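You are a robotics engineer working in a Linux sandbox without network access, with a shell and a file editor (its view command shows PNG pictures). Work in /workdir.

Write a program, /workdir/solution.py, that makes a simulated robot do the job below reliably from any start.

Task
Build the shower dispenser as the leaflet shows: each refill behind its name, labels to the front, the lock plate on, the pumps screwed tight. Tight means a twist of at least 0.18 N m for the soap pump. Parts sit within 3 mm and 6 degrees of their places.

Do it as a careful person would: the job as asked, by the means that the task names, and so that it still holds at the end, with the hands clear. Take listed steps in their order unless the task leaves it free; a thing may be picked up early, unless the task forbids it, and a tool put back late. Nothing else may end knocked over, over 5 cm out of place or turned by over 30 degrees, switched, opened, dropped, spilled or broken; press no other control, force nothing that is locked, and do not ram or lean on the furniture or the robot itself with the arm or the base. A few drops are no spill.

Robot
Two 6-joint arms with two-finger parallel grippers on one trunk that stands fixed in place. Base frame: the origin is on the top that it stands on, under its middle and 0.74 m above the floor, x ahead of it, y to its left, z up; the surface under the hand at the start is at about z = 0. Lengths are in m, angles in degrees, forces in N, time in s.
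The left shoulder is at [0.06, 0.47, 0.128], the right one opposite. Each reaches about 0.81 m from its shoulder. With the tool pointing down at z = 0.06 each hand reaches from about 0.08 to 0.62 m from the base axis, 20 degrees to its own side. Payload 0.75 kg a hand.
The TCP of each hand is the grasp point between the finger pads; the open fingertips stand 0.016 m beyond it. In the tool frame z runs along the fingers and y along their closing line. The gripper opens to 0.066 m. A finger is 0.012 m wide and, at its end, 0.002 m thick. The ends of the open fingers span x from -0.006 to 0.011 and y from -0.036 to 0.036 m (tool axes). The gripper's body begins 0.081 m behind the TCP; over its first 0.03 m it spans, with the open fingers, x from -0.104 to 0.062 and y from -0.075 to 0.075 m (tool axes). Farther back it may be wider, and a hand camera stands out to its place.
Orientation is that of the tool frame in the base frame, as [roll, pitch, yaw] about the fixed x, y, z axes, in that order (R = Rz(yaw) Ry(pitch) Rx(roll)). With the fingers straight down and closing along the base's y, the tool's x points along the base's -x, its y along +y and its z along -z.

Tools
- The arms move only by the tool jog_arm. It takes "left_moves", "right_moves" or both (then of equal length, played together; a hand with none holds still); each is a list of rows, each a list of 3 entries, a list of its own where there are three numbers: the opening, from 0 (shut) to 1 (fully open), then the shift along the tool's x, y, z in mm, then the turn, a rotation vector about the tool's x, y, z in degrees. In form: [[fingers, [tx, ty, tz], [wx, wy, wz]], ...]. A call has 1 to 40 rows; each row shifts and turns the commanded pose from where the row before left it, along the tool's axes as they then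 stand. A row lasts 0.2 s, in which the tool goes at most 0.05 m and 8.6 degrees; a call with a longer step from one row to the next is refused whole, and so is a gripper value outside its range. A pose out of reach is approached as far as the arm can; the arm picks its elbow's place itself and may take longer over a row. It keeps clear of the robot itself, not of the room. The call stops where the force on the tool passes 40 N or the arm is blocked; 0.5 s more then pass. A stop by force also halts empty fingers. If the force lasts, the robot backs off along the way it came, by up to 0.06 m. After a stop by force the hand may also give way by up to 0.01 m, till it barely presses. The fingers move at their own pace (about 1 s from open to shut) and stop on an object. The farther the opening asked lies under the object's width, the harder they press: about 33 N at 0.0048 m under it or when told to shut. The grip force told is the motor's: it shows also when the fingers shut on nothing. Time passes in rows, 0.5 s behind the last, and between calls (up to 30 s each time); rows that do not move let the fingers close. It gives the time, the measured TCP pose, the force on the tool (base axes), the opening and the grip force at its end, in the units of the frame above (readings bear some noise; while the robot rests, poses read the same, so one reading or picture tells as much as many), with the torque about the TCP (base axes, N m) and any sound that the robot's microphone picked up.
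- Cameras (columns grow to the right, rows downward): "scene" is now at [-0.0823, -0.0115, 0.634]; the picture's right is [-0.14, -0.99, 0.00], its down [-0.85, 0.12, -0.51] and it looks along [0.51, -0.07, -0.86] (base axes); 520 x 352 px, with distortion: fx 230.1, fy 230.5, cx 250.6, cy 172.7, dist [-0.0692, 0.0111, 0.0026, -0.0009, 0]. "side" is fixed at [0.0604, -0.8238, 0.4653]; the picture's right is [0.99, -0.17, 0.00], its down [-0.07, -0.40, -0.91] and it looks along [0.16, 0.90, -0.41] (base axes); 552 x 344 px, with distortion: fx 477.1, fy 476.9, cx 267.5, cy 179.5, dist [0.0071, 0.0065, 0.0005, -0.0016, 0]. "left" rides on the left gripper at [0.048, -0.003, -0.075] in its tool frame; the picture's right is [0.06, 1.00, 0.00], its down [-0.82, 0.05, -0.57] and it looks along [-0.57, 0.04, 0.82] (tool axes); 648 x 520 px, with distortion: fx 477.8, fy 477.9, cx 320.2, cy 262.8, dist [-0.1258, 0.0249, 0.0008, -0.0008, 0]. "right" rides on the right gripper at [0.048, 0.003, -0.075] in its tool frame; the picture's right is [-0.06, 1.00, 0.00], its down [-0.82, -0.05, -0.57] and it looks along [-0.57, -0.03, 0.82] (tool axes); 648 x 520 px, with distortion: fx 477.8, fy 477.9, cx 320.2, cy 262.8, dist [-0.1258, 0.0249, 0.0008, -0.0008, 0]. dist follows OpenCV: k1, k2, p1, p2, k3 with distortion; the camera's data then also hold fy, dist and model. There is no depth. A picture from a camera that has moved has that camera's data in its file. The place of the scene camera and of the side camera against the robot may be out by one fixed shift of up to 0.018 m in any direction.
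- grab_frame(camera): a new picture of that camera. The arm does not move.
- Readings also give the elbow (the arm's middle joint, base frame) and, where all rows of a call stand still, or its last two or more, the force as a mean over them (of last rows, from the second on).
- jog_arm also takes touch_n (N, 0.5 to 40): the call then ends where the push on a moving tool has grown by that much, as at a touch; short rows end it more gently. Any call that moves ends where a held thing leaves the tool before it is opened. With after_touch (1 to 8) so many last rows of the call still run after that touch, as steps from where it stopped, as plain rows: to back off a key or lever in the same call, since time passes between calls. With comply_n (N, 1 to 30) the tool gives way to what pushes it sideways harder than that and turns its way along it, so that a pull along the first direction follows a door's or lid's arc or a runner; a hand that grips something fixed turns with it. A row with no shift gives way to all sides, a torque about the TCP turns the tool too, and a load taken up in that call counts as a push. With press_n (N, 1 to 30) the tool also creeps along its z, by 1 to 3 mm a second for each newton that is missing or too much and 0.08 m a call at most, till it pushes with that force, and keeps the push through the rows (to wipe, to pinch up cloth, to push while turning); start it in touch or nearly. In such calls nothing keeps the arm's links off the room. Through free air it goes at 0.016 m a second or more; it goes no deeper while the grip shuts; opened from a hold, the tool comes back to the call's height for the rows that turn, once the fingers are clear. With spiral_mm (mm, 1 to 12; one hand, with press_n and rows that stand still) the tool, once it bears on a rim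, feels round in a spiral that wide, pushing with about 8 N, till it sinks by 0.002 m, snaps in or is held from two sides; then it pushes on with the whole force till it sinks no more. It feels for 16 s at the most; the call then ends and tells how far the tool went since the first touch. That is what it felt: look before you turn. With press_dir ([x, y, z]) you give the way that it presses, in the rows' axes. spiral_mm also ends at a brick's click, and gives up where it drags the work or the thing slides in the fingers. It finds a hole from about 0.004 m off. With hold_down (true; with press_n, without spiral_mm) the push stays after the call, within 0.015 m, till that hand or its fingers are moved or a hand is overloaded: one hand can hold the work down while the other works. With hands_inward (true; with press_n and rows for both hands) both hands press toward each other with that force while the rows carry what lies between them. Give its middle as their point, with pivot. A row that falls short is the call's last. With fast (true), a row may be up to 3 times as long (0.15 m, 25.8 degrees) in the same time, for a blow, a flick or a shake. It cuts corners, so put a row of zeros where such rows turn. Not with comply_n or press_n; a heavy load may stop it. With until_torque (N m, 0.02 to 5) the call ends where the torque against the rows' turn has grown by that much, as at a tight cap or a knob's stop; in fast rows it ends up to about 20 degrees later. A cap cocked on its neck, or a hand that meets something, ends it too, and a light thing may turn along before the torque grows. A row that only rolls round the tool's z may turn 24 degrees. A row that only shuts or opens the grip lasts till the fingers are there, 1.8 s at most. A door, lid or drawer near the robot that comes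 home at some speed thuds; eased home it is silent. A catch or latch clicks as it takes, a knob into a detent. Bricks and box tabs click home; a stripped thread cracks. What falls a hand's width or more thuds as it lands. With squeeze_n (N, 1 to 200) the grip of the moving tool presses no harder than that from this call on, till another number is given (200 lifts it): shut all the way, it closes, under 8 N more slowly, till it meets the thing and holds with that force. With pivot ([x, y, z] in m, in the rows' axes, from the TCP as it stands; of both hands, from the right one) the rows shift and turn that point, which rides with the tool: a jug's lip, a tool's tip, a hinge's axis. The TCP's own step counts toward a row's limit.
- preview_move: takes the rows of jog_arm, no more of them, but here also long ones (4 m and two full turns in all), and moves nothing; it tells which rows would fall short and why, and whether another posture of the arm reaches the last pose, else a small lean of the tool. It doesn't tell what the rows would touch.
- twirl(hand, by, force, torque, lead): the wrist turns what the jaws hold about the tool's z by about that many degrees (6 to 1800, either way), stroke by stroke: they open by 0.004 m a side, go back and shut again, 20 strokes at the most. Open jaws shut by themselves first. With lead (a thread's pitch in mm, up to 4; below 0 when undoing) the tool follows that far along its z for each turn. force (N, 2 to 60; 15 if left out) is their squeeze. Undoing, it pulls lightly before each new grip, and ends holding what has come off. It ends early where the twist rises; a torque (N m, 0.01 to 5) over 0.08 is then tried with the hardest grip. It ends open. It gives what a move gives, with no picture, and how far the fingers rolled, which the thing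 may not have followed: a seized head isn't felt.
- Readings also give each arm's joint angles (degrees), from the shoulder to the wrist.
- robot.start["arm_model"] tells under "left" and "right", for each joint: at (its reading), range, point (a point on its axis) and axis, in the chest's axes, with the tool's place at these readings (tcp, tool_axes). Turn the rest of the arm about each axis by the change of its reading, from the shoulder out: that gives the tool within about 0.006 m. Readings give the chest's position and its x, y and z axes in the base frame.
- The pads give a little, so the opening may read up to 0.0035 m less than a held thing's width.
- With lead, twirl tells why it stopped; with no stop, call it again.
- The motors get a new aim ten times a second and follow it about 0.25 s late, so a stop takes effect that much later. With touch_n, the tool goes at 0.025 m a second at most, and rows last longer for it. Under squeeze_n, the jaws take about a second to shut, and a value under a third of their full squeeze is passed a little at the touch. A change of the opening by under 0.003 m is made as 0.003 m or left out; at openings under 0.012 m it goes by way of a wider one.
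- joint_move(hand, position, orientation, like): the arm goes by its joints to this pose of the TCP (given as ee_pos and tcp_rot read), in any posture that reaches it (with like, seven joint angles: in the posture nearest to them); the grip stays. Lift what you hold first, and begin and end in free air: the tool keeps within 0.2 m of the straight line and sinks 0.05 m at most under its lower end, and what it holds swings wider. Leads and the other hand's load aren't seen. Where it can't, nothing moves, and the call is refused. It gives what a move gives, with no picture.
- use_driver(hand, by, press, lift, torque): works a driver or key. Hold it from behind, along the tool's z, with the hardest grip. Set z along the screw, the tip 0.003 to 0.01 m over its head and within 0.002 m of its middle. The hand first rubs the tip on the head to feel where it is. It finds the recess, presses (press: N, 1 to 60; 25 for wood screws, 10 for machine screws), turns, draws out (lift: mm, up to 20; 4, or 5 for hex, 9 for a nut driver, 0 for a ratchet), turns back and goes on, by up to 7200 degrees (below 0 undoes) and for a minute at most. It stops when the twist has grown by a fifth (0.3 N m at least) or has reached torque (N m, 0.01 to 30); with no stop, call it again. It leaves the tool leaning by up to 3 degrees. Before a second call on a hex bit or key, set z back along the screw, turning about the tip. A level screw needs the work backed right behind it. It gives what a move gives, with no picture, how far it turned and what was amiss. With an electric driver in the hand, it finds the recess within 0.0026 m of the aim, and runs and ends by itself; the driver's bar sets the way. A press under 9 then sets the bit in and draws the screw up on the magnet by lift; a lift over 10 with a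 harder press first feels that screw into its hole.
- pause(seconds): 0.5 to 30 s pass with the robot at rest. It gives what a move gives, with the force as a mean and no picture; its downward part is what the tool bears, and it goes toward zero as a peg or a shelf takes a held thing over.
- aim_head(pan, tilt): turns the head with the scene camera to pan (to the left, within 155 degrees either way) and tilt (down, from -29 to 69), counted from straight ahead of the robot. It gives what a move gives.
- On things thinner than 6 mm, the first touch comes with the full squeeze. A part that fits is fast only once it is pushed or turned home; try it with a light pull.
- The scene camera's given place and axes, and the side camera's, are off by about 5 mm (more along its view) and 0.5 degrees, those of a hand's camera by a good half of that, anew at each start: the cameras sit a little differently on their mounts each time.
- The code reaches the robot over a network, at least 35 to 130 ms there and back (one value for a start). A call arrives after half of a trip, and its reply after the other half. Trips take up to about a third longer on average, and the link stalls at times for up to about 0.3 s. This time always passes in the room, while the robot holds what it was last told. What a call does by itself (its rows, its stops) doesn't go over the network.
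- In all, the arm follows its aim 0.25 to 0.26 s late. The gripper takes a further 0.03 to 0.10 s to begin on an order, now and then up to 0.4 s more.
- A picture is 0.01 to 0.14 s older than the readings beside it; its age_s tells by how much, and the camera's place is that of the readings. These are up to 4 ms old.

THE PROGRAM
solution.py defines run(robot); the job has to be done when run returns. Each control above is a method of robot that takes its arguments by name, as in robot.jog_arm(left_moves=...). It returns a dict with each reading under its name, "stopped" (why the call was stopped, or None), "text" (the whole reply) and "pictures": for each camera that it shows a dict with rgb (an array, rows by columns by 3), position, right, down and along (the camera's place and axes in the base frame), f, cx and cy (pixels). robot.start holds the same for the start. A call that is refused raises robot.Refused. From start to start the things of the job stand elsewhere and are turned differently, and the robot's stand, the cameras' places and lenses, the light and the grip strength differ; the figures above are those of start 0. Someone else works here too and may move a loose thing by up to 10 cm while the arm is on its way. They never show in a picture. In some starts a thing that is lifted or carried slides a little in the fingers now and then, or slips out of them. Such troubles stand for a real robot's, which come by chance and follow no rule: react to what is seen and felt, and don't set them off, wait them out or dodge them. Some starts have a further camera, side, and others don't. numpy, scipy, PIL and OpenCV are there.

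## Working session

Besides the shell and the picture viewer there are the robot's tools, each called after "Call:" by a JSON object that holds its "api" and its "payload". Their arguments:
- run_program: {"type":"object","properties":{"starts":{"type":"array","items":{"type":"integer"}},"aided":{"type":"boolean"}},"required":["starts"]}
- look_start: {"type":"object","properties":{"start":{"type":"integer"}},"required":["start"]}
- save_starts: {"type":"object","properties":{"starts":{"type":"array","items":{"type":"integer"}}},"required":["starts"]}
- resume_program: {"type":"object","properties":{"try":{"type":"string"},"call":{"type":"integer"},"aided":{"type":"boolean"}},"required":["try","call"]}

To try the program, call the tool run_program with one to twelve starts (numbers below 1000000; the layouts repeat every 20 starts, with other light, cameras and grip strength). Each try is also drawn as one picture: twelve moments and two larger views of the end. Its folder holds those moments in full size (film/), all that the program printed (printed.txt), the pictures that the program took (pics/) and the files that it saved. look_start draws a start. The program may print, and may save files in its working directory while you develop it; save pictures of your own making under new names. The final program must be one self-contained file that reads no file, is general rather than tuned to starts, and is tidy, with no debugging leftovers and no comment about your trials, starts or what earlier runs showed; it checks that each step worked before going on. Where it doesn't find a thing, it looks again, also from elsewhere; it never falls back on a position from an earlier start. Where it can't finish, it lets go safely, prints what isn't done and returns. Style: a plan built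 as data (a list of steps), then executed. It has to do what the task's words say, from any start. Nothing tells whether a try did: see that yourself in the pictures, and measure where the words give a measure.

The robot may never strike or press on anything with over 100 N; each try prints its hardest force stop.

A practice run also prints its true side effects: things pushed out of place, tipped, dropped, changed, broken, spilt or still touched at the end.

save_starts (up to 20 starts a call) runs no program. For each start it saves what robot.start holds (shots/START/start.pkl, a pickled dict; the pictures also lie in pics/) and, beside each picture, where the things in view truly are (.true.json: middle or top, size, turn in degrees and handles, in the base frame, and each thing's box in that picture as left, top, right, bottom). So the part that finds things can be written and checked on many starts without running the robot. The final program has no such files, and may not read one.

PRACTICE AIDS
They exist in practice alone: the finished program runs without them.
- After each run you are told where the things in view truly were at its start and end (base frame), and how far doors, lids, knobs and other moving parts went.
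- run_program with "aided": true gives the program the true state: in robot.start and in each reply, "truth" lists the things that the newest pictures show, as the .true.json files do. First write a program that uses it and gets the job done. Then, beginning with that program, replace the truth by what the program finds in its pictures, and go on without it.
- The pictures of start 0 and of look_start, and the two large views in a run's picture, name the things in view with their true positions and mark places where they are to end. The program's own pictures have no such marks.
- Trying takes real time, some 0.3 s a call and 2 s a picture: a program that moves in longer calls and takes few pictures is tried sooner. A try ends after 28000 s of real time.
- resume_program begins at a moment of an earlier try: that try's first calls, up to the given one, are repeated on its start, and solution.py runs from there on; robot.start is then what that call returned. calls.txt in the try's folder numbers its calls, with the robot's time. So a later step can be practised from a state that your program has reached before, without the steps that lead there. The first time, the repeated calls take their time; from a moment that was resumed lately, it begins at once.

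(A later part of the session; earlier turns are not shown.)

```bash
cd /workdir && cat src/e_room.py src/f_plan.py
```

```text
# ---------------------------------------------------------------- the things of the job and their places

ON_TABLE = spread(3, 3, 0.2, 0.1, 0.1, 2)
LYING = turned(X * np.pi / 2)
COLLAR = 0.087
LOOSE_PUMP, TIGHT_PUMP = 0.038, 0.032
INKED = 0.12


def rest(T, turn, turn_step, step, sigma=ON_TABLE):
    """A way of lying on the table: the pose, the turns and the grid step to try it at, and its doubt."""
    return T, DEG * np.arange(0, turn, turn_step), step, sigma


RESTS = {
    "leaflet": [rest(turned(Z * -135 * DEG) @ turned(X * -30 * DEG), 90, 4, 0.012, spread(3, 3, 2, 1, 1, 2))],
    "holder": [rest(np.eye(4), 180, 5, 0.01)],
    "stand": [rest(np.eye(4), 180, 9, 0.01)],
    "bottle": [rest(np.eye(4), 90, 18, 0.008),
               rest(pose(0.0239 * Z) @ LYING @ pose(-0.05 * Z), 360, 12, 0.008, spread(3, 3, 2, 2, 2, 3))],
    "plate": [rest(pose(0.016 * Z), 180, 5, 0.008, spread(3, 3, 2, 2, 2, 2)),
              rest(np.eye(4), 180, 5, 0.008, spread(3, 3, 2, 2, 2, 2))],
    "pump": [rest(pose(0.0154 * Z) @ LYING @ turned(Z * roll * DEG) @ pose(-COLLAR * Z), 360, 12, 0.006,
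                  spread(3, 3, 3, 6, 6, 6)) for roll in (-67, 67)],
}
SOUGHT = {"plate": plate_shape(CREAM)}


class Room(World):
    """All things, and the places that they can take."""

    def __init__(self):
        super().__init__()
        for kind, table in (("fixture", FIXTURES), ("wall", WALLS)):
            for name, (position, shape) in table.items():
                Thing(self, name, kind, shape).put(Place(None, pose(position), np.full(6, 1e-6)))
        self.leaflet = Thing(self, "leaflet", "leaflet", leaflet_shape())
        self.holder = Thing(self, "holder", "holder", holder_shape())
        self.stand = Thing(self, "pump stand", "stand", stand_shape())
        self.bottles = [Thing(self, name, "bottle", bottle_shape(name)) for name in REFILLS]
        self.plate = Thing(self, "lock plate", "plate", plate_shape())
        self.pumps = [Thing(self, "pump", "pump", pump_shape()) for _ in REFILLS]
        self.plate_rest = Thing(self, "plate rest", "fixture", PLATE_REST)
        self.parts = [self.leaflet, self.holder, self.stand, *self.bottles, self.plate, *self.pumps]
        self.front = None
        self.pocket_of = {}
        self.ink = {bottle: {} for bottle in self.bottles}

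    def note_found(self, thing):
        """A bottle that is found anew may show any face; a plate that is found raised lies on its rest."""
        if thing.kind == "bottle":
            self.ink[thing] = {}
        if thing is self.plate and not self.plate_rest.place and thing.parent is None and thing.pose()[2, 3] > 0.008:
            self.plate_rest.put(Place(None, thing.pose(), np.full(6, 1e-6)))

    def name_pockets(self, side, pockets):
        self.front, self.pocket_of = side * np.pi, pockets
        self.holder.shape = holder_shape([2 * side - 1])

    def label_turn(self, bottle):
        """The turn from a bottle's -y face to the one with its label; None while that isn't known."""
        ink = {face: np.median(readings) for face, readings in self.ink[bottle].items()}
        inked = [face for face in ink if ink[face] > INKED]
        unread = [face for face in range(4) if face not in ink]
        if inked or len(unread) == 1:
            return np.pi / 2 * (max(inked, key=ink.get) if inked else unread[0])
        return None

    def pocket(self, x, turn):
        return Place(self.holder, pose(MM * np.array([x, 0, POCKET_FLOOR])) @ turned(Z * turn),
                     spread(1, 1, 2, 1, 1, 1.5), 0.026)

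    def own_pocket(self, bottle):
        return self.pocket(self.pocket_of[bottle.name], self.front - self.label_turn(bottle))

    def plate_seat(self, turn):
        return Place(self.holder, pose(POST_SHOULDER * MM * Z) @ turned(Z * turn), spread(1, 1, 3, 1, 1, 1), 0.024)

    def neck(self, bottle, turn, cost=0):
        """The place of a loose pump on a bottle, its spout turned that far from the front."""
        turn += self.front - heading(bottle.local)
        return Place(bottle, pose(LOOSE_PUMP * Z) @ turned(Z * turn), spread(1, 1, 3, 1.5, 1.5, 5), 0.081, cost)

    def stand_holes(self, pump):
        """The free holes of the stand, each with several ways for the spout to point."""
        taken = [other.local[1, 3] for other in self.pumps if other is not pump and other.parent is self.stand]
        return [Place(self.stand, pose((0, y * MM, 0.012)) @ turned(Z * turn * DEG), spread(2, 2, 1, 2, 2, 12), 0.062)
                for y in STAND_HOLES if all(abs(y * MM - other) > 0.03 for other in taken)
                for turn in range(0, 360, 30)]

    def pump_on(self, bottle):
        return next((pump for pump in self.pumps if pump.parent is bottle), None)

    def sockets(self, thing):
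        """The places on other things in which a thing may be found."""
        places = []
        if thing.kind == "pump" and self.stand.place:
            places += self.stand_holes(thing)
        if self.front is not None and self.holder.place:
            if thing.kind == "pump":
                places += [self.neck(bottle, turn * DEG) for bottle in self.bottles for turn in range(0, 360, 20)
                           if bottle.parent is self.holder and self.pump_on(bottle) in (None, thing)]
            if thing.kind == "bottle":
                places += [self.pocket(x, 0) for x in POCKETS]
            if thing.kind == "plate":
                places += [self.plate_seat(0)]
        return places

    def gap(self, thing, T):
        """How far a thing's edges, at the pose T, are from all else."""
        points = apply(T, thing.shape.table[::3, :3])
        return min(other.shape.distance(apply(inv(other.pose()), points)).min()
                   for other in self.things() if not other.rides_on(thing))

    def stops(self, thing):
        """Places at which a thing can be set down to be taken anew, the nearest first."""
        if thing.kind == "pump":
            return self.stand_holes(thing)
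        places = []
        for x, y, turn in itertools.product(np.arange(0.08, 0.45, 0.04), np.arange(-0.32, 0.37, 0.04), range(8)):
            T = pose((x, y, 0)) @ turned(Z * turn * np.pi / 4)
            gap = self.gap(thing, T)
            if gap > 0.02:
                cost = 2 * apart(T, thing.pose())[0] + max(1 - gap / 0.06, 0)
                places.append(Place(None, T, ON_TABLE, 0, cost))
        return sorted(places, key=lambda place: place.cost)


# ---------------------------------------------------------------- finding grasps and routes

PAD = np.array([0.002, 0, 0.008])
WIDTH = {"bottle": 0.0478, "plate": 0.0414, "pump": 0.0308}
SPARE = 0.018
HOVER = 0.014
WRIST_REACH = 0.592
STROKE_STEP = 7.5


def link_balls(side, q):
    """Balls along the upper arm, round its cranked end and along the forearm."""
    _, axes, (shoulder, _, elbow, wrist, _, _) = chain(side, q)
    corner = shoulder + rot(axes[1] * q[1]) @ (UPPER_ARM[2] * Z)
    centres = np.r_[np.linspace(shoulder, corner, 9)[4:], np.linspace(elbow, wrist, 9)]
    return np.c_[centres, np.full(len(centres), 0.034)]


def moved_balls(T, balls):
    return np.c_[apply(T, balls[:, :3]), balls[:, 3]]


def arm_balls(side, poses, opening, carried=None):
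    """For each pose of the tool, balls that fill the arm and what it carries (a thing and its pose in the hand)."""
    hand = np.r_[finger_balls(opening), HAND_BALLS]
    if carried:
        hand = np.r_[hand, moved_balls(carried[1], CARRIED_BALLS[carried[0].kind])]
    return np.array([np.r_[moved_balls(T, hand), link_balls(side, inverse(side, T))] for T in poses])


def clearance(arm, poses, opening, carried=None, ignore=()):
    """For each pose of the tool, the least gap between the arm with what it carries and the room."""
    balls = arm_balls(arm.side, poses, opening, carried)
    points, radii = balls[..., :3], balls[..., 3]
    gaps = np.minimum(points[..., 2] - radii, 0.08)
    for thing in arm.world.things():
        if thing not in ignore and not thing.rides_on(arm.tool) and not (carried and thing is carried[0]):
            local = apply(inv(thing.pose()), points)
            near = thing.shape.near(local, 0.08)
            if near.any():
                gaps[near] = np.minimum(gaps[near], thing.shape.distance(local[near]) - radii[near])
    return gaps.min(1)


def joint_room(arm, poses):
    return min(room_in_joints(arm.joints.angles_for(T)) for T in poses)


def sweep(side, start, goal, turns=0):
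    """Poses from start to goal: the wrist swings round the shoulder, the tool turns about the vertical."""
    ends = []
    for T in (start, goal):
        x, y, z = T[:3, 3] - WRIST_TO_TCP * T[:3, 2] - SHOULDER[side]
        ends.append(np.array([np.arctan2(y, x), np.hypot(x, y), z]))
    yaw = heading(goal[:3, :3] @ start[:3, :3].T)
    lean = rotvec(rot(-Z * yaw) @ goal[:3, :3] @ start[:3, :3].T)
    yaw += 2 * np.pi * turns
    way = ends[1] - ends[0]
    length = np.linalg.norm(way * (max(ends[0][1], ends[1][1]) + 0.1, 1, 1))
    count = int(max(length / 0.025, np.hypot(yaw, 1.5 * np.linalg.norm(lean)) / (7 * DEG))) + 1
    poses = []
    for share in np.arange(1, count + 1) / count:
        azimuth, out, height = ends[0] + share * way
        R = rot(Z * yaw * share) @ rot(lean * share) @ start[:3, :3]
        wrist = SHOULDER[side] + (out * np.cos(azimuth), out * np.sin(azimuth), height)
        poses.append(pose(wrist + WRIST_TO_TCP * R[:, 2], R))
    return poses


def overhead(side, T, height, swing=0):
    """The pose T brought up to a height, swung round the shoulder and drawn in where it is out of reach."""
    T = raised(T, max(height - T[2, 3], 0))
    wrist = T[:3, 3] - WRIST_TO_TCP * T[:3, 2] - SHOULDER[side]
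    out = min(np.hypot(*wrist[:2]), np.sqrt(max(WRIST_REACH ** 2 - wrist[2] ** 2, 0.04)))
    shift = rot(Z * swing) @ unit(wrist * (1, 1, 0)) * out - wrist * (1, 1, 0)
    return pose(shift) @ T


def backed(arm, T, distance=0.05):
    """The tool drawn back along its axis, and leant toward the shoulder where that is out of reach."""
    T = T @ pose(-distance * Z)
    axis = np.cross(Z, unit((SHOULDER[arm.side] - T[:3, 3]) * (1, 1, 0)))
    leans = [about(apply(T, PAD), axis * lean * DEG) @ T for lean in range(0, 9, 2)]
    return next((lean for lean in leans if arm.joints.angles_for(lean)[2] > 31 * DEG), leans[-1])


def route(arm, start, goal, opening, carried=None, height=0, margins=(0.025, 0.012, 0.004)):
    """Legs of poses that lead from start to goal, at least that high and clear of everything, or None."""
    ends = clearance(arm, [start, goal], opening, carried)
    first = arm.joints.angles_for(start)
    spare = min(room_in_joints(first), 0) - 2 * DEG
    routes = []
    for swing, rise in itertools.product((0, 0.15, -0.15), (None, 0, 0.04, 0.08, 0.12, 0.17)):
        stops = [start, goal]
        if rise is not None:
            level = max(start[2, 3], goal[2, 3], height) + rise
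            stops[1:1] = [overhead(arm.side, start, level), overhead(arm.side, goal, level, swing)]
        elif swing or min(start[2, 3], goal[2, 3]) < height:
            continue
        for turns in (0, 1, -1):
            legs = [sweep(arm.side, a, b, turns * (i == len(stops) // 2 - 1))
                    for i, (a, b) in enumerate(itertools.pairwise(stops))]
            poses = sum(legs, [])
            angles = np.array([first] + [arm.joints.angles_for(T) for T in poses])
            if min(map(room_in_joints, angles)) > spare and abs(np.diff(angles, axis=0)).max() < 30 * DEG:
                break
        else:
            continue
        gaps = clearance(arm, poses, opening, carried)
        eased = [np.linalg.norm([T[:3, 3] - end[:3, 3] for T in poses], axis=1) * 0.2 + gap - 0.002
                 for end, gap in zip((start, goal), ends)]
        margin = np.where(gaps < np.minimum(*eased), gaps, np.inf).min()
        if margin >= margins[0]:
            return legs
        routes.append((margin, legs))
    return next((legs for least in margins for margin, legs in routes if margin >= least), None)


def grasp_at(point, azimuth, tilt):
    """The tool's pose that has the pads on a point, turned about z and tilted about the closing line."""
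    return pose(point) @ turned(Z * azimuth * DEG) @ DOWN @ turned(Y * tilt * DEG) @ pose(-PAD)


def clears_spout(grasp):
    fingers = np.vstack([finger_balls(WIDTH["pump"] + more) for more in (0, SPARE / 2, SPARE)])
    return (SPOUT.distance(apply(grasp, fingers[:, :3])) - fingers[:, 3]).min() > 0.005


@functools.cache
def grasps(kind):
    """The tool's possible poses in a thing's frame, each after its cost."""
    heights, azimuths, tilts = {
        "bottle": ([0.078], range(0, 360, 90), range(-60, 61, 10)),
        "plate": ([0.006, 0.0095], (0, 180), range(-40, 41, 10)),
        "pump": ([COLLAR], range(0, 360, 15), range(-70, 71, 10)),
    }[kind]
    choices = [((tilt / 40) ** 2 + 300 * (height - heights[0]), grasp_at(height * Z, azimuth, tilt))
               for height, azimuth, tilt in itertools.product(heights, azimuths, tilts)]
    return [(cost, grasp) for cost, grasp in choices if kind != "pump" or clears_spout(grasp)]


def shortfall(value, ample):
    return max(1 - value / ample, 0) ** 2


def holds(choices, thing, T, depth):
    """Those choices (cost, arm, grasp) by which a thing at the pose T can be taken or set down."""
    for cost, arm, grasp in choices:
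        poses = [T @ grasp, raised(T @ grasp, depth + HOVER)]
        if joint_room(arm, poses) > 2 * DEG:
            poses += [backed(arm, poses[0], distance) for distance in (0.025, 0.05)]
            room = joint_room(arm, poses)
            gap = clearance(arm, poses, WIDTH[thing.kind] + SPARE, ignore=(thing,)).min()
            if room > 2 * DEG and gap > -0.004:
                yield cost + shortfall(room, 20 * DEG) + shortfall(gap, 0.008), arm, grasp


def plan_move(arms, thing, places, stops=()):
    """The cost, arm, grasp and place of the best move to one of the places; None if there is none.

    With stops, the move leads to one of them from which a second move gets to one of the places.
    """
    choices = [(cost + 0.2 * arm.parked, arm, grasp) for arm in arms for cost, grasp in grasps(thing.kind)]
    holder = next((arm for arm in arms if thing.parent is arm.tool), None)
    taken = ([(0, holder, inv(thing.local))] if holder
             else cheapest(holds(choices, thing, thing.pose(), thing.place.depth)))

    def moves_to(place, among):
        return [(cost + place.cost, arm, grasp, place)
                for cost, arm, grasp in holds(among, thing, place.pose(), place.depth)]

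    moves = []
    if stops:
        given = cheapest((move[:3] for place in places for move in moves_to(place, choices)), 40)
        for stop in stops[:300]:
            first = cheapest(moves_to(stop, taken[:40]), 2)
            second = cheapest(moves_to(stop, given), 1) if first and places else [(0,)]
            moves += [(move[0] + then[0], *move[1:]) for move in first for then in second]
            if len(moves) >= 30:
                break
    else:
        moves = [move for place in places for move in moves_to(place, taken)]
    for cost, arm, grasp, place in cheapest(moves, 25):
        lifted = arm.pose() if holder else raised(thing.pose() @ grasp, thing.place.depth + HOVER)
        hover = raised(place.pose() @ grasp, place.depth + HOVER)
        if route(arm, lifted, hover, WIDTH[thing.kind], (thing, inv(grasp))):
            return cost, arm, grasp, place
    return None


def upright_at(pump):
    """The frame that stands upright under a pump's collar and is turned as the pump is."""
    return pose(apply(pump.pose(), COLLAR * Z) - COLLAR * Z) @ turned(Z * heading(pump.pose()))


def plan_stroke(arms, pump, wanted, slip=0):
    """The arm, the grasp and the degrees of the best clockwise stroke; the fingers may slip by so much."""
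    T, count, strokes = upright_at(pump), int(360 / STROKE_STEP), []
    for arm, tilt in itertools.product(arms, range(-40, 41, 10)):
        ring = [grasp_at(COLLAR * Z, -i * STROKE_STEP, tilt) for i in range(count)]
        rooms = np.array([joint_room(arm, [T @ grasp, backed(arm, T @ grasp)]) for grasp in ring])
        fine, gaps = rooms > 3 * DEG, np.zeros(count)
        if not fine.any():
            continue
        poses = [P for grasp in itertools.compress(ring, fine) for P in (T @ grasp, backed(arm, T @ grasp, 0.025))]
        gaps[fine] = clearance(arm, poses, WIDTH["pump"] + SPARE, ignore=(pump,)).reshape(-1, 2).min(1)
        fine &= gaps > 0.002
        clear = np.array([clears_spout(grasp) for grasp in ring])
        for first in np.flatnonzero(fine):
            if np.roll(clear, -first)[:int(slip / STROKE_STEP) + 1].all():
                steps = min(np.roll(fine, -first).argmin(), int(np.ceil(wanted / STROKE_STEP)) + 1)
                turn = min((steps - 1) * STROKE_STEP, wanted)
                strain = (shortfall(np.roll(rooms, -first)[:steps].min(), 15 * DEG)
                          + shortfall(np.roll(gaps, -first)[:steps].min(), 0.008))
                aside = abs(np.cos(first * STROKE_STEP * DEG + slip * DEG / 2))
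                strokes.append((1.5 * abs(tilt) + 30 * (arm.parked + strain + aside) - turn, arm, ring[first], turn))
    return next((stroke[1:] for stroke in cheapest(strokes) if stroke[3] >= min(wanted, 30)), None)


def vantages(arm, point, facing, rng, distances=(0.19, 0.28)):
    """Poses of the tool, after their costs, whose camera looks at a point, from the side it faces if given."""
    for _ in range(500):
        lean = rot(X * rng.normal(0, 15 * DEG)) @ rot(Y * rng.uniform(-45 * DEG, 20 * DEG))
        R = rot(Z * rng.uniform(-np.pi, np.pi)) @ DOWN[:3, :3] @ lean
        sight = R @ rot(-Y * rng.uniform(17, 28 if facing is None else 40) * DEG) @ Z
        if facing is None or dot(sight, facing) < -0.5:
            T = pose(point - rng.uniform(*distances) * sight - R @ arm.camera.local[:3, 3], R)
            angles = arm.joints.angles_for(T)
            if room_in_joints(angles) > 6 * DEG:
                way = abs(angles - arm.joints.angles).max() / np.pi + arm.parked
                yield way + (angle_between(R[:, 2], -Z) / (60 * DEG)) ** 2 + rng.uniform(0, 0.5), arm, T
```

```bash
cd /workdir && cat src/g_arm.py src/h_eyes.py
```

```text
# ---------------------------------------------------------------- moving an arm

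FULL_OPENING = 0.066
SLACK = DEG * np.array([0.25, 0.5, 0.38, 0.17, 0.12, 0.27])
LEAST_TURN = DEG * np.array([0.04, 0.08, 0.08, 0.15, 0.12, 0.2])
PARKED = {side: pose((0.33, 0.39 * k, 0.28)) @ turned(Z * -15 * k * DEG) @ DOWN
          for side, k in (("left", 1), ("right", -1))}


class Trouble(Exception):
    """What keeps a step from going on."""


def tool_reading(reply, side):
    roll, pitch, yaw = DEG * np.array(reply[side + "_tcp_rot"])
    return pose(reply[side + "_ee_pos"], rot(Z * yaw) @ rot(Y * pitch) @ rot(X * roll))


class Arm:
    """Moves one arm to true poses, allowing for the sag and the friction of its joints."""

    def __init__(self, robot, world, side):
        self.robot, self.world, self.side = robot, world, side
        self.mount = inv(tool_reading(robot.start, side)) @ picture_pose(robot.start["pictures"][side])
        self.joints = Joints(world, side)
        self.tool = Frame(world, self.joints, np.eye(4), PLAY)
        self.camera = Frame(world, self.tool, self.mount, spread(3.5, 3.5, 3.5, 0.3, 0.3, 0.3))
        self.grip, self.parked, self.other = 1.0, False, None
        self.note(robot.start)
        self.restart()

    def note(self, reply):
        self.reply = reply
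        self.opening = reply[self.side + "_opening"]
        self.joints.angles = inverse(self.side, tool_reading(reply, self.side))
        self.tool.seat(self.joints, np.eye(4), PLAY)

    def restart(self):
        """After the robot has given up its aim, it stands where it is."""
        self.aim, self.sag, self.sense = self.joints.angles.copy(), np.zeros(6), np.zeros(6)

    def pose(self):
        return self.tool.pose()

    def view(self):
        picture = self.robot.grab_frame(camera=self.side)["pictures"][self.side]
        self.joints.angles = inverse(self.side, picture_pose(picture) @ inv(self.mount))
        self.tool.seat(self.joints, np.eye(4), PLAY)
        return View(picture, self.camera)

    def load(self):
        return next((thing for thing in self.world.things() if thing.parent is self.tool), None)

    def carried(self):
        return self.load() and (self.load(), self.load().local)

    def balls(self):
        return arm_balls(self.side, [self.pose()], self.opening)[0]

    def jog(self, rows, **options):
        """Runs the rows; False if they ended on the torque asked for."""
        for first in range(0, len(rows), 40):
            self.note(self.robot.jog_arm(**{self.side + "_moves": rows[first:first + 40]}, **options))
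            stop, load = self.reply["stopped"], self.load()
            if stop:
                self.restart()
            if load and self.opening < 0.004:
                load.lose()
                raise Trouble(f"the {load.name} slipped out of the fingers")
            if stop and "torque" not in stop:
                raise Trouble(stop)
            if stop:
                return False
        return True

    def follow(self, waypoints, free=True, **options):
        """Goes through joint readings, a row each. In free air it learns the sag from where it ends."""
        start = last = self.joints.angles
        rows, moved = [], np.zeros(6, bool)
        for q in waypoints:
            moving = abs(q - last) > LEAST_TURN
            moved |= moving
            self.sense = np.where(moving, np.sign(q - last), self.sense)
            last = np.where(moving, q, last)
            aim = np.where(moving, q + self.sag + self.sense * SLACK, self.aim)
            step = log(inv(forward(self.side, self.aim)) @ forward(self.side, aim))
            count = int(max(np.linalg.norm(step[:3]) / 0.042, np.linalg.norm(step[3:]) / (7.8 * DEG))) + 1
            for a, b in itertools.pairwise(np.linspace(self.aim, aim, count + 1)):
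                step = log(inv(forward(self.side, a)) @ forward(self.side, b))
                rows.append([self.grip, (step[:3] / MM).tolist(), (step[3:] / DEG).tolist()])
            self.aim = aim
        if not self.jog(rows + [[self.grip, [0, 0, 0], [0, 0, 0]]], **options):
            return False
        if free:
            gain = 0.9 if abs(last - start).max() > 10 * DEG else 0.6
            self.sag += moved * gain * (self.aim - self.joints.angles - self.sense * SLACK - self.sag)
        return True

    def go(self, poses, **options):
        return self.follow([self.joints.angles_for(T) for T in poses], **options)

    def straight(self, goal, step=0.012, **options):
        start = self.joints.pose()
        way = log(inv(start) @ goal)
        count = int(max(np.linalg.norm(way[:3]) / step, np.linalg.norm(way[3:]) / (5 * DEG))) + 1
        return self.go([start @ exp(way * (i + 1) / count) for i in range(count)], **options)

    def miss(self, goal, point):
        """How far a point of the tool is from where it would be at the goal."""
        return apply(goal, point) - apply(self.joints.pose(), point)

    def settle(self, goal, point=PAD, tolerance=1.2 * MM, tries=6):
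        """Brings a point of the tool to its place; the wrist is left alone while it is nearly right."""
        for _ in range(tries):
            q = self.joints.angles_for(goal)
            calm = (abs(q - self.joints.angles) < 0.6 * DEG) & (np.arange(6) > 2)
            if calm[3:].all() and np.linalg.norm(self.miss(goal, point) * (1, 1, 0.5)) < tolerance:
                break
            q[calm] = self.joints.angles[calm]
            T, axes, points = chain(self.side, q + self.joints.offsets)
            lever = np.cross(axes, apply(T, point) - points)[:3].T
            error = apply(inv(self.joints.footing()) @ goal, point) - apply(T, point)
            q[:3] += np.linalg.solve(lever.T @ lever + 1e-4 * np.eye(3), lever.T @ error)
            self.follow([q])

        grip = float(np.clip(opening / FULL_OPENING, 0, 1))
        if grip != self.grip:
            self.grip = grip
            self.jog([[grip, [0, 0, 0], [0, 0, 0]]] * 2)

    def open_wide(self):
        self.set_grip(FULL_OPENING)

    def way_to(self, goal, height=0):
        return route(self, self.pose(), goal, self.opening, self.carried(), height)

    def travel(self, goal, height=0):
        """Goes to a pose round all that is in the way, once the other arm has made room."""
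        legs = self.way_to(goal, height)
        if legs is None:
            raise Trouble("no clear way was found")
        if goal is not PARKED[self.side]:
            self.other.park()
        self.parked = goal is PARKED[self.side]
        for leg in legs:
            if len(leg) > 1 or apart(self.pose(), leg[0])[0] > 0.004 or leg is legs[-1]:
                self.go(leg)

    def park(self):
        if not self.parked:
            self.travel(PARKED[self.side], height=0.24)


# ---------------------------------------------------------------- looking

HEAD_AIMS = ((0, 62), (30, 60), (-30, 60))
OVERVIEWS = ((0.28, 0.25), (0.14, 0.14), (0.36, 0.06), (0.36, -0.06), (0.14, -0.14), (0.28, -0.3))
SURE, MATCHED, MISSING = 0.62, 0.45, 0.3


def play_of(thing):
    """How far a thing may have shifted unseen."""
    if thing.parent is not None and not isinstance(thing.parent, Thing):
        return spread(4, 4, 6, 8, 8, 8)
    if thing.kind == "pump":
        return spread(4, 4, 4, 4, 4, 30)
    return spread(5, 5, 0, 0, 0, 5) if thing.kind in ("holder", "stand") else spread(5, 5, 5, 3, 3, 5)


class Eyes:
    """Finds the things, keeps their poses true and reads their labels."""

    def __init__(self, robot, room, arms):
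        self.robot, self.room, self.arms = robot, room, arms
        self.head, self.aim = Frame(room, None, np.eye(4), PLAY), None
        self.rng = np.random.default_rng(0)
        self.signs, self.unfound = {}, set()
        self.close_looks = {arm: [] for arm in arms}

    def track(self, view, doubted=()):
        """Corrects the poses by a picture, and gives the score of each thing that should show in it."""
        room, scores = self.room, {}
        things = [thing for thing in room.parts if thing.place and thing is not room.leaflet]
        sizes = {thing: len(view.outline(thing.shape, room.relation(thing, view.camera)[0],
                                         room.screens(view, thing))["points"]) for thing in things}
        for thing in sorted(things, key=lambda thing: -sizes[thing]):
            fit = room.fit(view, thing) if sizes[thing] >= 30 else None
            if fit and (thing in doubted or (fit["score"] < MATCHED and view.share(thing.shape, fit) > 0.6)):
                wide = room.fit(view, thing, play_of(thing))
                if wide and wide["score"] > max(fit["score"] + 0.1, MATCHED) and wide["count"] > 0.8 * fit["count"]:
                    thing.loosen(play_of(thing))
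                    fit = wide
            if fit:
                scores[thing] = fit["score"]
                if fit["score"] > MATCHED:
                    room.learn(thing, view.camera, fit)
        return scores

    def read(self, view, thing):
        """Notes what shows of a bottle's label or of the holder's names."""
        T, others = self.room.relation(thing, view.camera)[0], self.room.screens(view, thing)
        if thing.kind == "holder":
            for side, x in itertools.product((0, 1), POCKETS):
                light = view.patch(T @ pose(x * MM * X) @ turned(Z * side * np.pi), SIGN, others)
                if light is not None:
                    self.signs[side, x] = refill_of_hue(hue_of(light))
        if thing.kind == "bottle" and np.linalg.norm(T[:3, 3]) < 0.38:
            for face in range(4):
                light = view.patch(T @ turned(Z * face * np.pi / 2), LABEL, others)
                if light is not None:
                    white = refill_of_hue(hue_of(light)) == "conditioner"
                    ink = ink_in(light) if thing.name == "conditioner" else float(white)
                    self.room.ink[thing].setdefault(face, []).append(ink)

    def hand_view(self, arm):
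        view = arm.view()
        view.cover_fingers(arm.opening)
        view.cover_balls(arm.other.balls())
        return view

    def scene_view(self, aim=HEAD_AIMS[0]):
        if aim != self.aim:
            self.robot.aim_head(pan=aim[0], tilt=aim[1])
        picture = self.robot.grab_frame(camera="scene")["pictures"]["scene"]
        if aim != self.aim:
            self.head.seat(None, picture_pose(picture), spread(11, 11, 12, 0.5, 0.5, 0.5))
        view = View(picture, self.head)
        for arm in self.arms:
            view.cover_balls(arm.balls())
        if aim != self.aim:
            self.track(view)
        self.aim = aim
        return view

    def see_fingers(self, arm):
        """Finds where a hand's camera sits from the look of the open fingers."""
        fit = arm.view().fit(finger_shape(arm.opening), self.room.relation(arm.tool, arm.camera)[0],
                             self.room.doubt(arm.tool, arm.camera))
        if fit and fit["score"] > MATCHED:
            self.room.learn(arm.tool, arm.camera, fit)
            return True
        return False

    def look(self, arm, *subjects):
        """Looks with a hand's camera, and makes sure that the subjects are where they should be."""
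        view = self.hand_view(arm)
        scores = self.track(view, subjects)
        for thing in scores:
            if scores[thing] > MATCHED:
                self.read(view, thing)
        for thing in subjects:
            if scores.get(thing, 1) < MISSING:
                if thing.parent is not arm.tool:
                    thing.lose()
                raise Trouble(f"the {thing.name} is not where it was")
        return scores

    def glance(self):
        """Makes sure by the head's camera that nothing on the table has been moved."""
        view, room = self.scene_view(), self.room
        for thing in room.parts:
            if thing.place and thing.parent is None:
                fit = room.fit(view, thing, spread(2, 2, 1, 0.5, 0.5, 1))
                if fit and fit["score"] < SURE and view.share(thing.shape, fit) > 0.5:
                    merit, _, other = self.detect(view, thing)
                    if fit["score"] < MISSING or (merit > MATCHED and other["score"] > fit["score"] + 0.15):
                        thing.lose()
                        raise Trouble(f"the {thing.name} has been moved")

    def go_and_see(self, arms, points, facing=None, **options):
        """Takes a hand to a vantage from which all the points show."""
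        things = [(thing.shape, inv(thing.pose())) for thing in self.room.things()] if len(points) > 1 else []
        choices = [choice for arm in arms if not arm.load()
                   for choice in vantages(arm, np.mean(points, 0), facing, self.rng, **options)]
        for _, arm, T in cheapest(choices):
            eye = apply(T, arm.camera.local[:3, 3])
            if (not any(shape.hides(apply(back, points), apply(back, eye)).any() for shape, back in things)
                    and clearance(arm, [T], FULL_OPENING)[0] > 0.03 and arm.way_to(T)):
                arm.open_wide()
                arm.travel(T)
                return arm
        return None

    def inspect(self, arm, thing):
        """Looks at a thing from close by."""
        if not self.go_and_see([arm], [thing.middle()]):
            raise Trouble(f"the {thing.name} can't be looked at")
        if self.look(arm, thing).get(thing, 0) > MATCHED:
            self.close_looks[arm].append(thing)

    def inspect_field(self, thing, T, field):
        """Looks at a field that faces -y in the frame T of a thing; False if there is no vantage."""
        T = thing.pose() @ T
        corners = [(x * field["half"][0], -field["out"] - 3, field["height"] + z * field["half"][1])
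                   for x, z in itertools.product((-1.4, 0, 1.4), (-1.2, 1.2))]
        arm = self.go_and_see(self.arms, apply(T, MM * np.array(corners)), -T[:3, 1])
        if arm:
            self.look(arm, thing)
        return arm is not None

    def match(self, view, thing, place):
        """The merit of a place for a thing, the place and the fit there."""
        T = place.pose()
        doubt = level_doubt(T, np.hypot(place.sigma, spread(5, 5, 6, 1.5, 1.5, 4)))
        fit = view.fit(thing.shape, inv(view.camera.pose()) @ T, doubt, self.room.screens(view, thing, T))
        if not fit or (thing.kind == "bottle" and refill_of_hue(hue_of(view.inside(fit["edges"]))) != thing.name):
            return 0, place, fit
        return fit["score"] * min(view.share(thing.shape, fit) / 0.7, 1) ** 0.5, place, fit

    def detect(self, view, thing):
        """The best match for a thing anywhere in the picture."""
        room = self.room
        matches = [(0, None, None)] + [self.match(view, thing, place) for place in room.sockets(thing)]
        clear = view.without(other for other in room.things() if other.kind != "wall" and not other.rides_on(thing))
        for resting, yaws, step, sigma in RESTS[thing.kind]:
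            if max(match[0] for match in matches) > SURE:
                break
            poses = clear.scan(SOUGHT.get(thing.kind, thing.shape), resting, yaws, step)
            poses = (T for T in poses if thing is room.leaflet or room.gap(thing, T) > -0.012)
            for T in itertools.islice(poses, 12):
                if thing.kind in ("holder", "stand") and dot(T[:3, 0], thing.pose()[:3, 0]) < 0:
                    T = T @ turned(Z * np.pi)
                matches.append(self.match(view, thing, Place(None, T, sigma)))
        return max(matches, key=lambda match: match[0])

    def find(self, view, thing, least):
        merit, place, fit = self.detect(view, thing)
        if merit > least:
            thing.put(place)
            if place.parent is None:
                thing.loosen(spread(30, 30, 0, 0, 0, 15))
            self.room.learn(thing, view.camera, fit)
            thing.loosen(place.sigma / 2)
            self.room.note_found(thing)
            self.read(view, thing)

    def overviews(self):
        """One picture of the table after another: from the head, then from the hands."""
        for aim in HEAD_AIMS:
            yield self.scene_view(aim)
        for x, y in OVERVIEWS:
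            arm = self.go_and_see([self.arms[y < 0]], [(x, y, 0.03)], distances=(0.28, 0.36))
            if arm:
                view = self.hand_view(arm)
                self.track(view)
                yield view

    def locate(self):
        """Finds whatever isn't located."""
        lost = [thing for thing in self.room.parts if not thing.place and thing not in self.unfound]
        if not lost:
            return
        for arm in self.arms:
            arm.park()
        for view in self.overviews():
            for thing in lost:
                if not thing.place:
                    self.find(view, thing, SURE if view.camera is self.head else MATCHED + 0.05)
            if all(thing.place for thing in lost):
                return
        self.unfound.update(thing for thing in lost if not thing.place)
```

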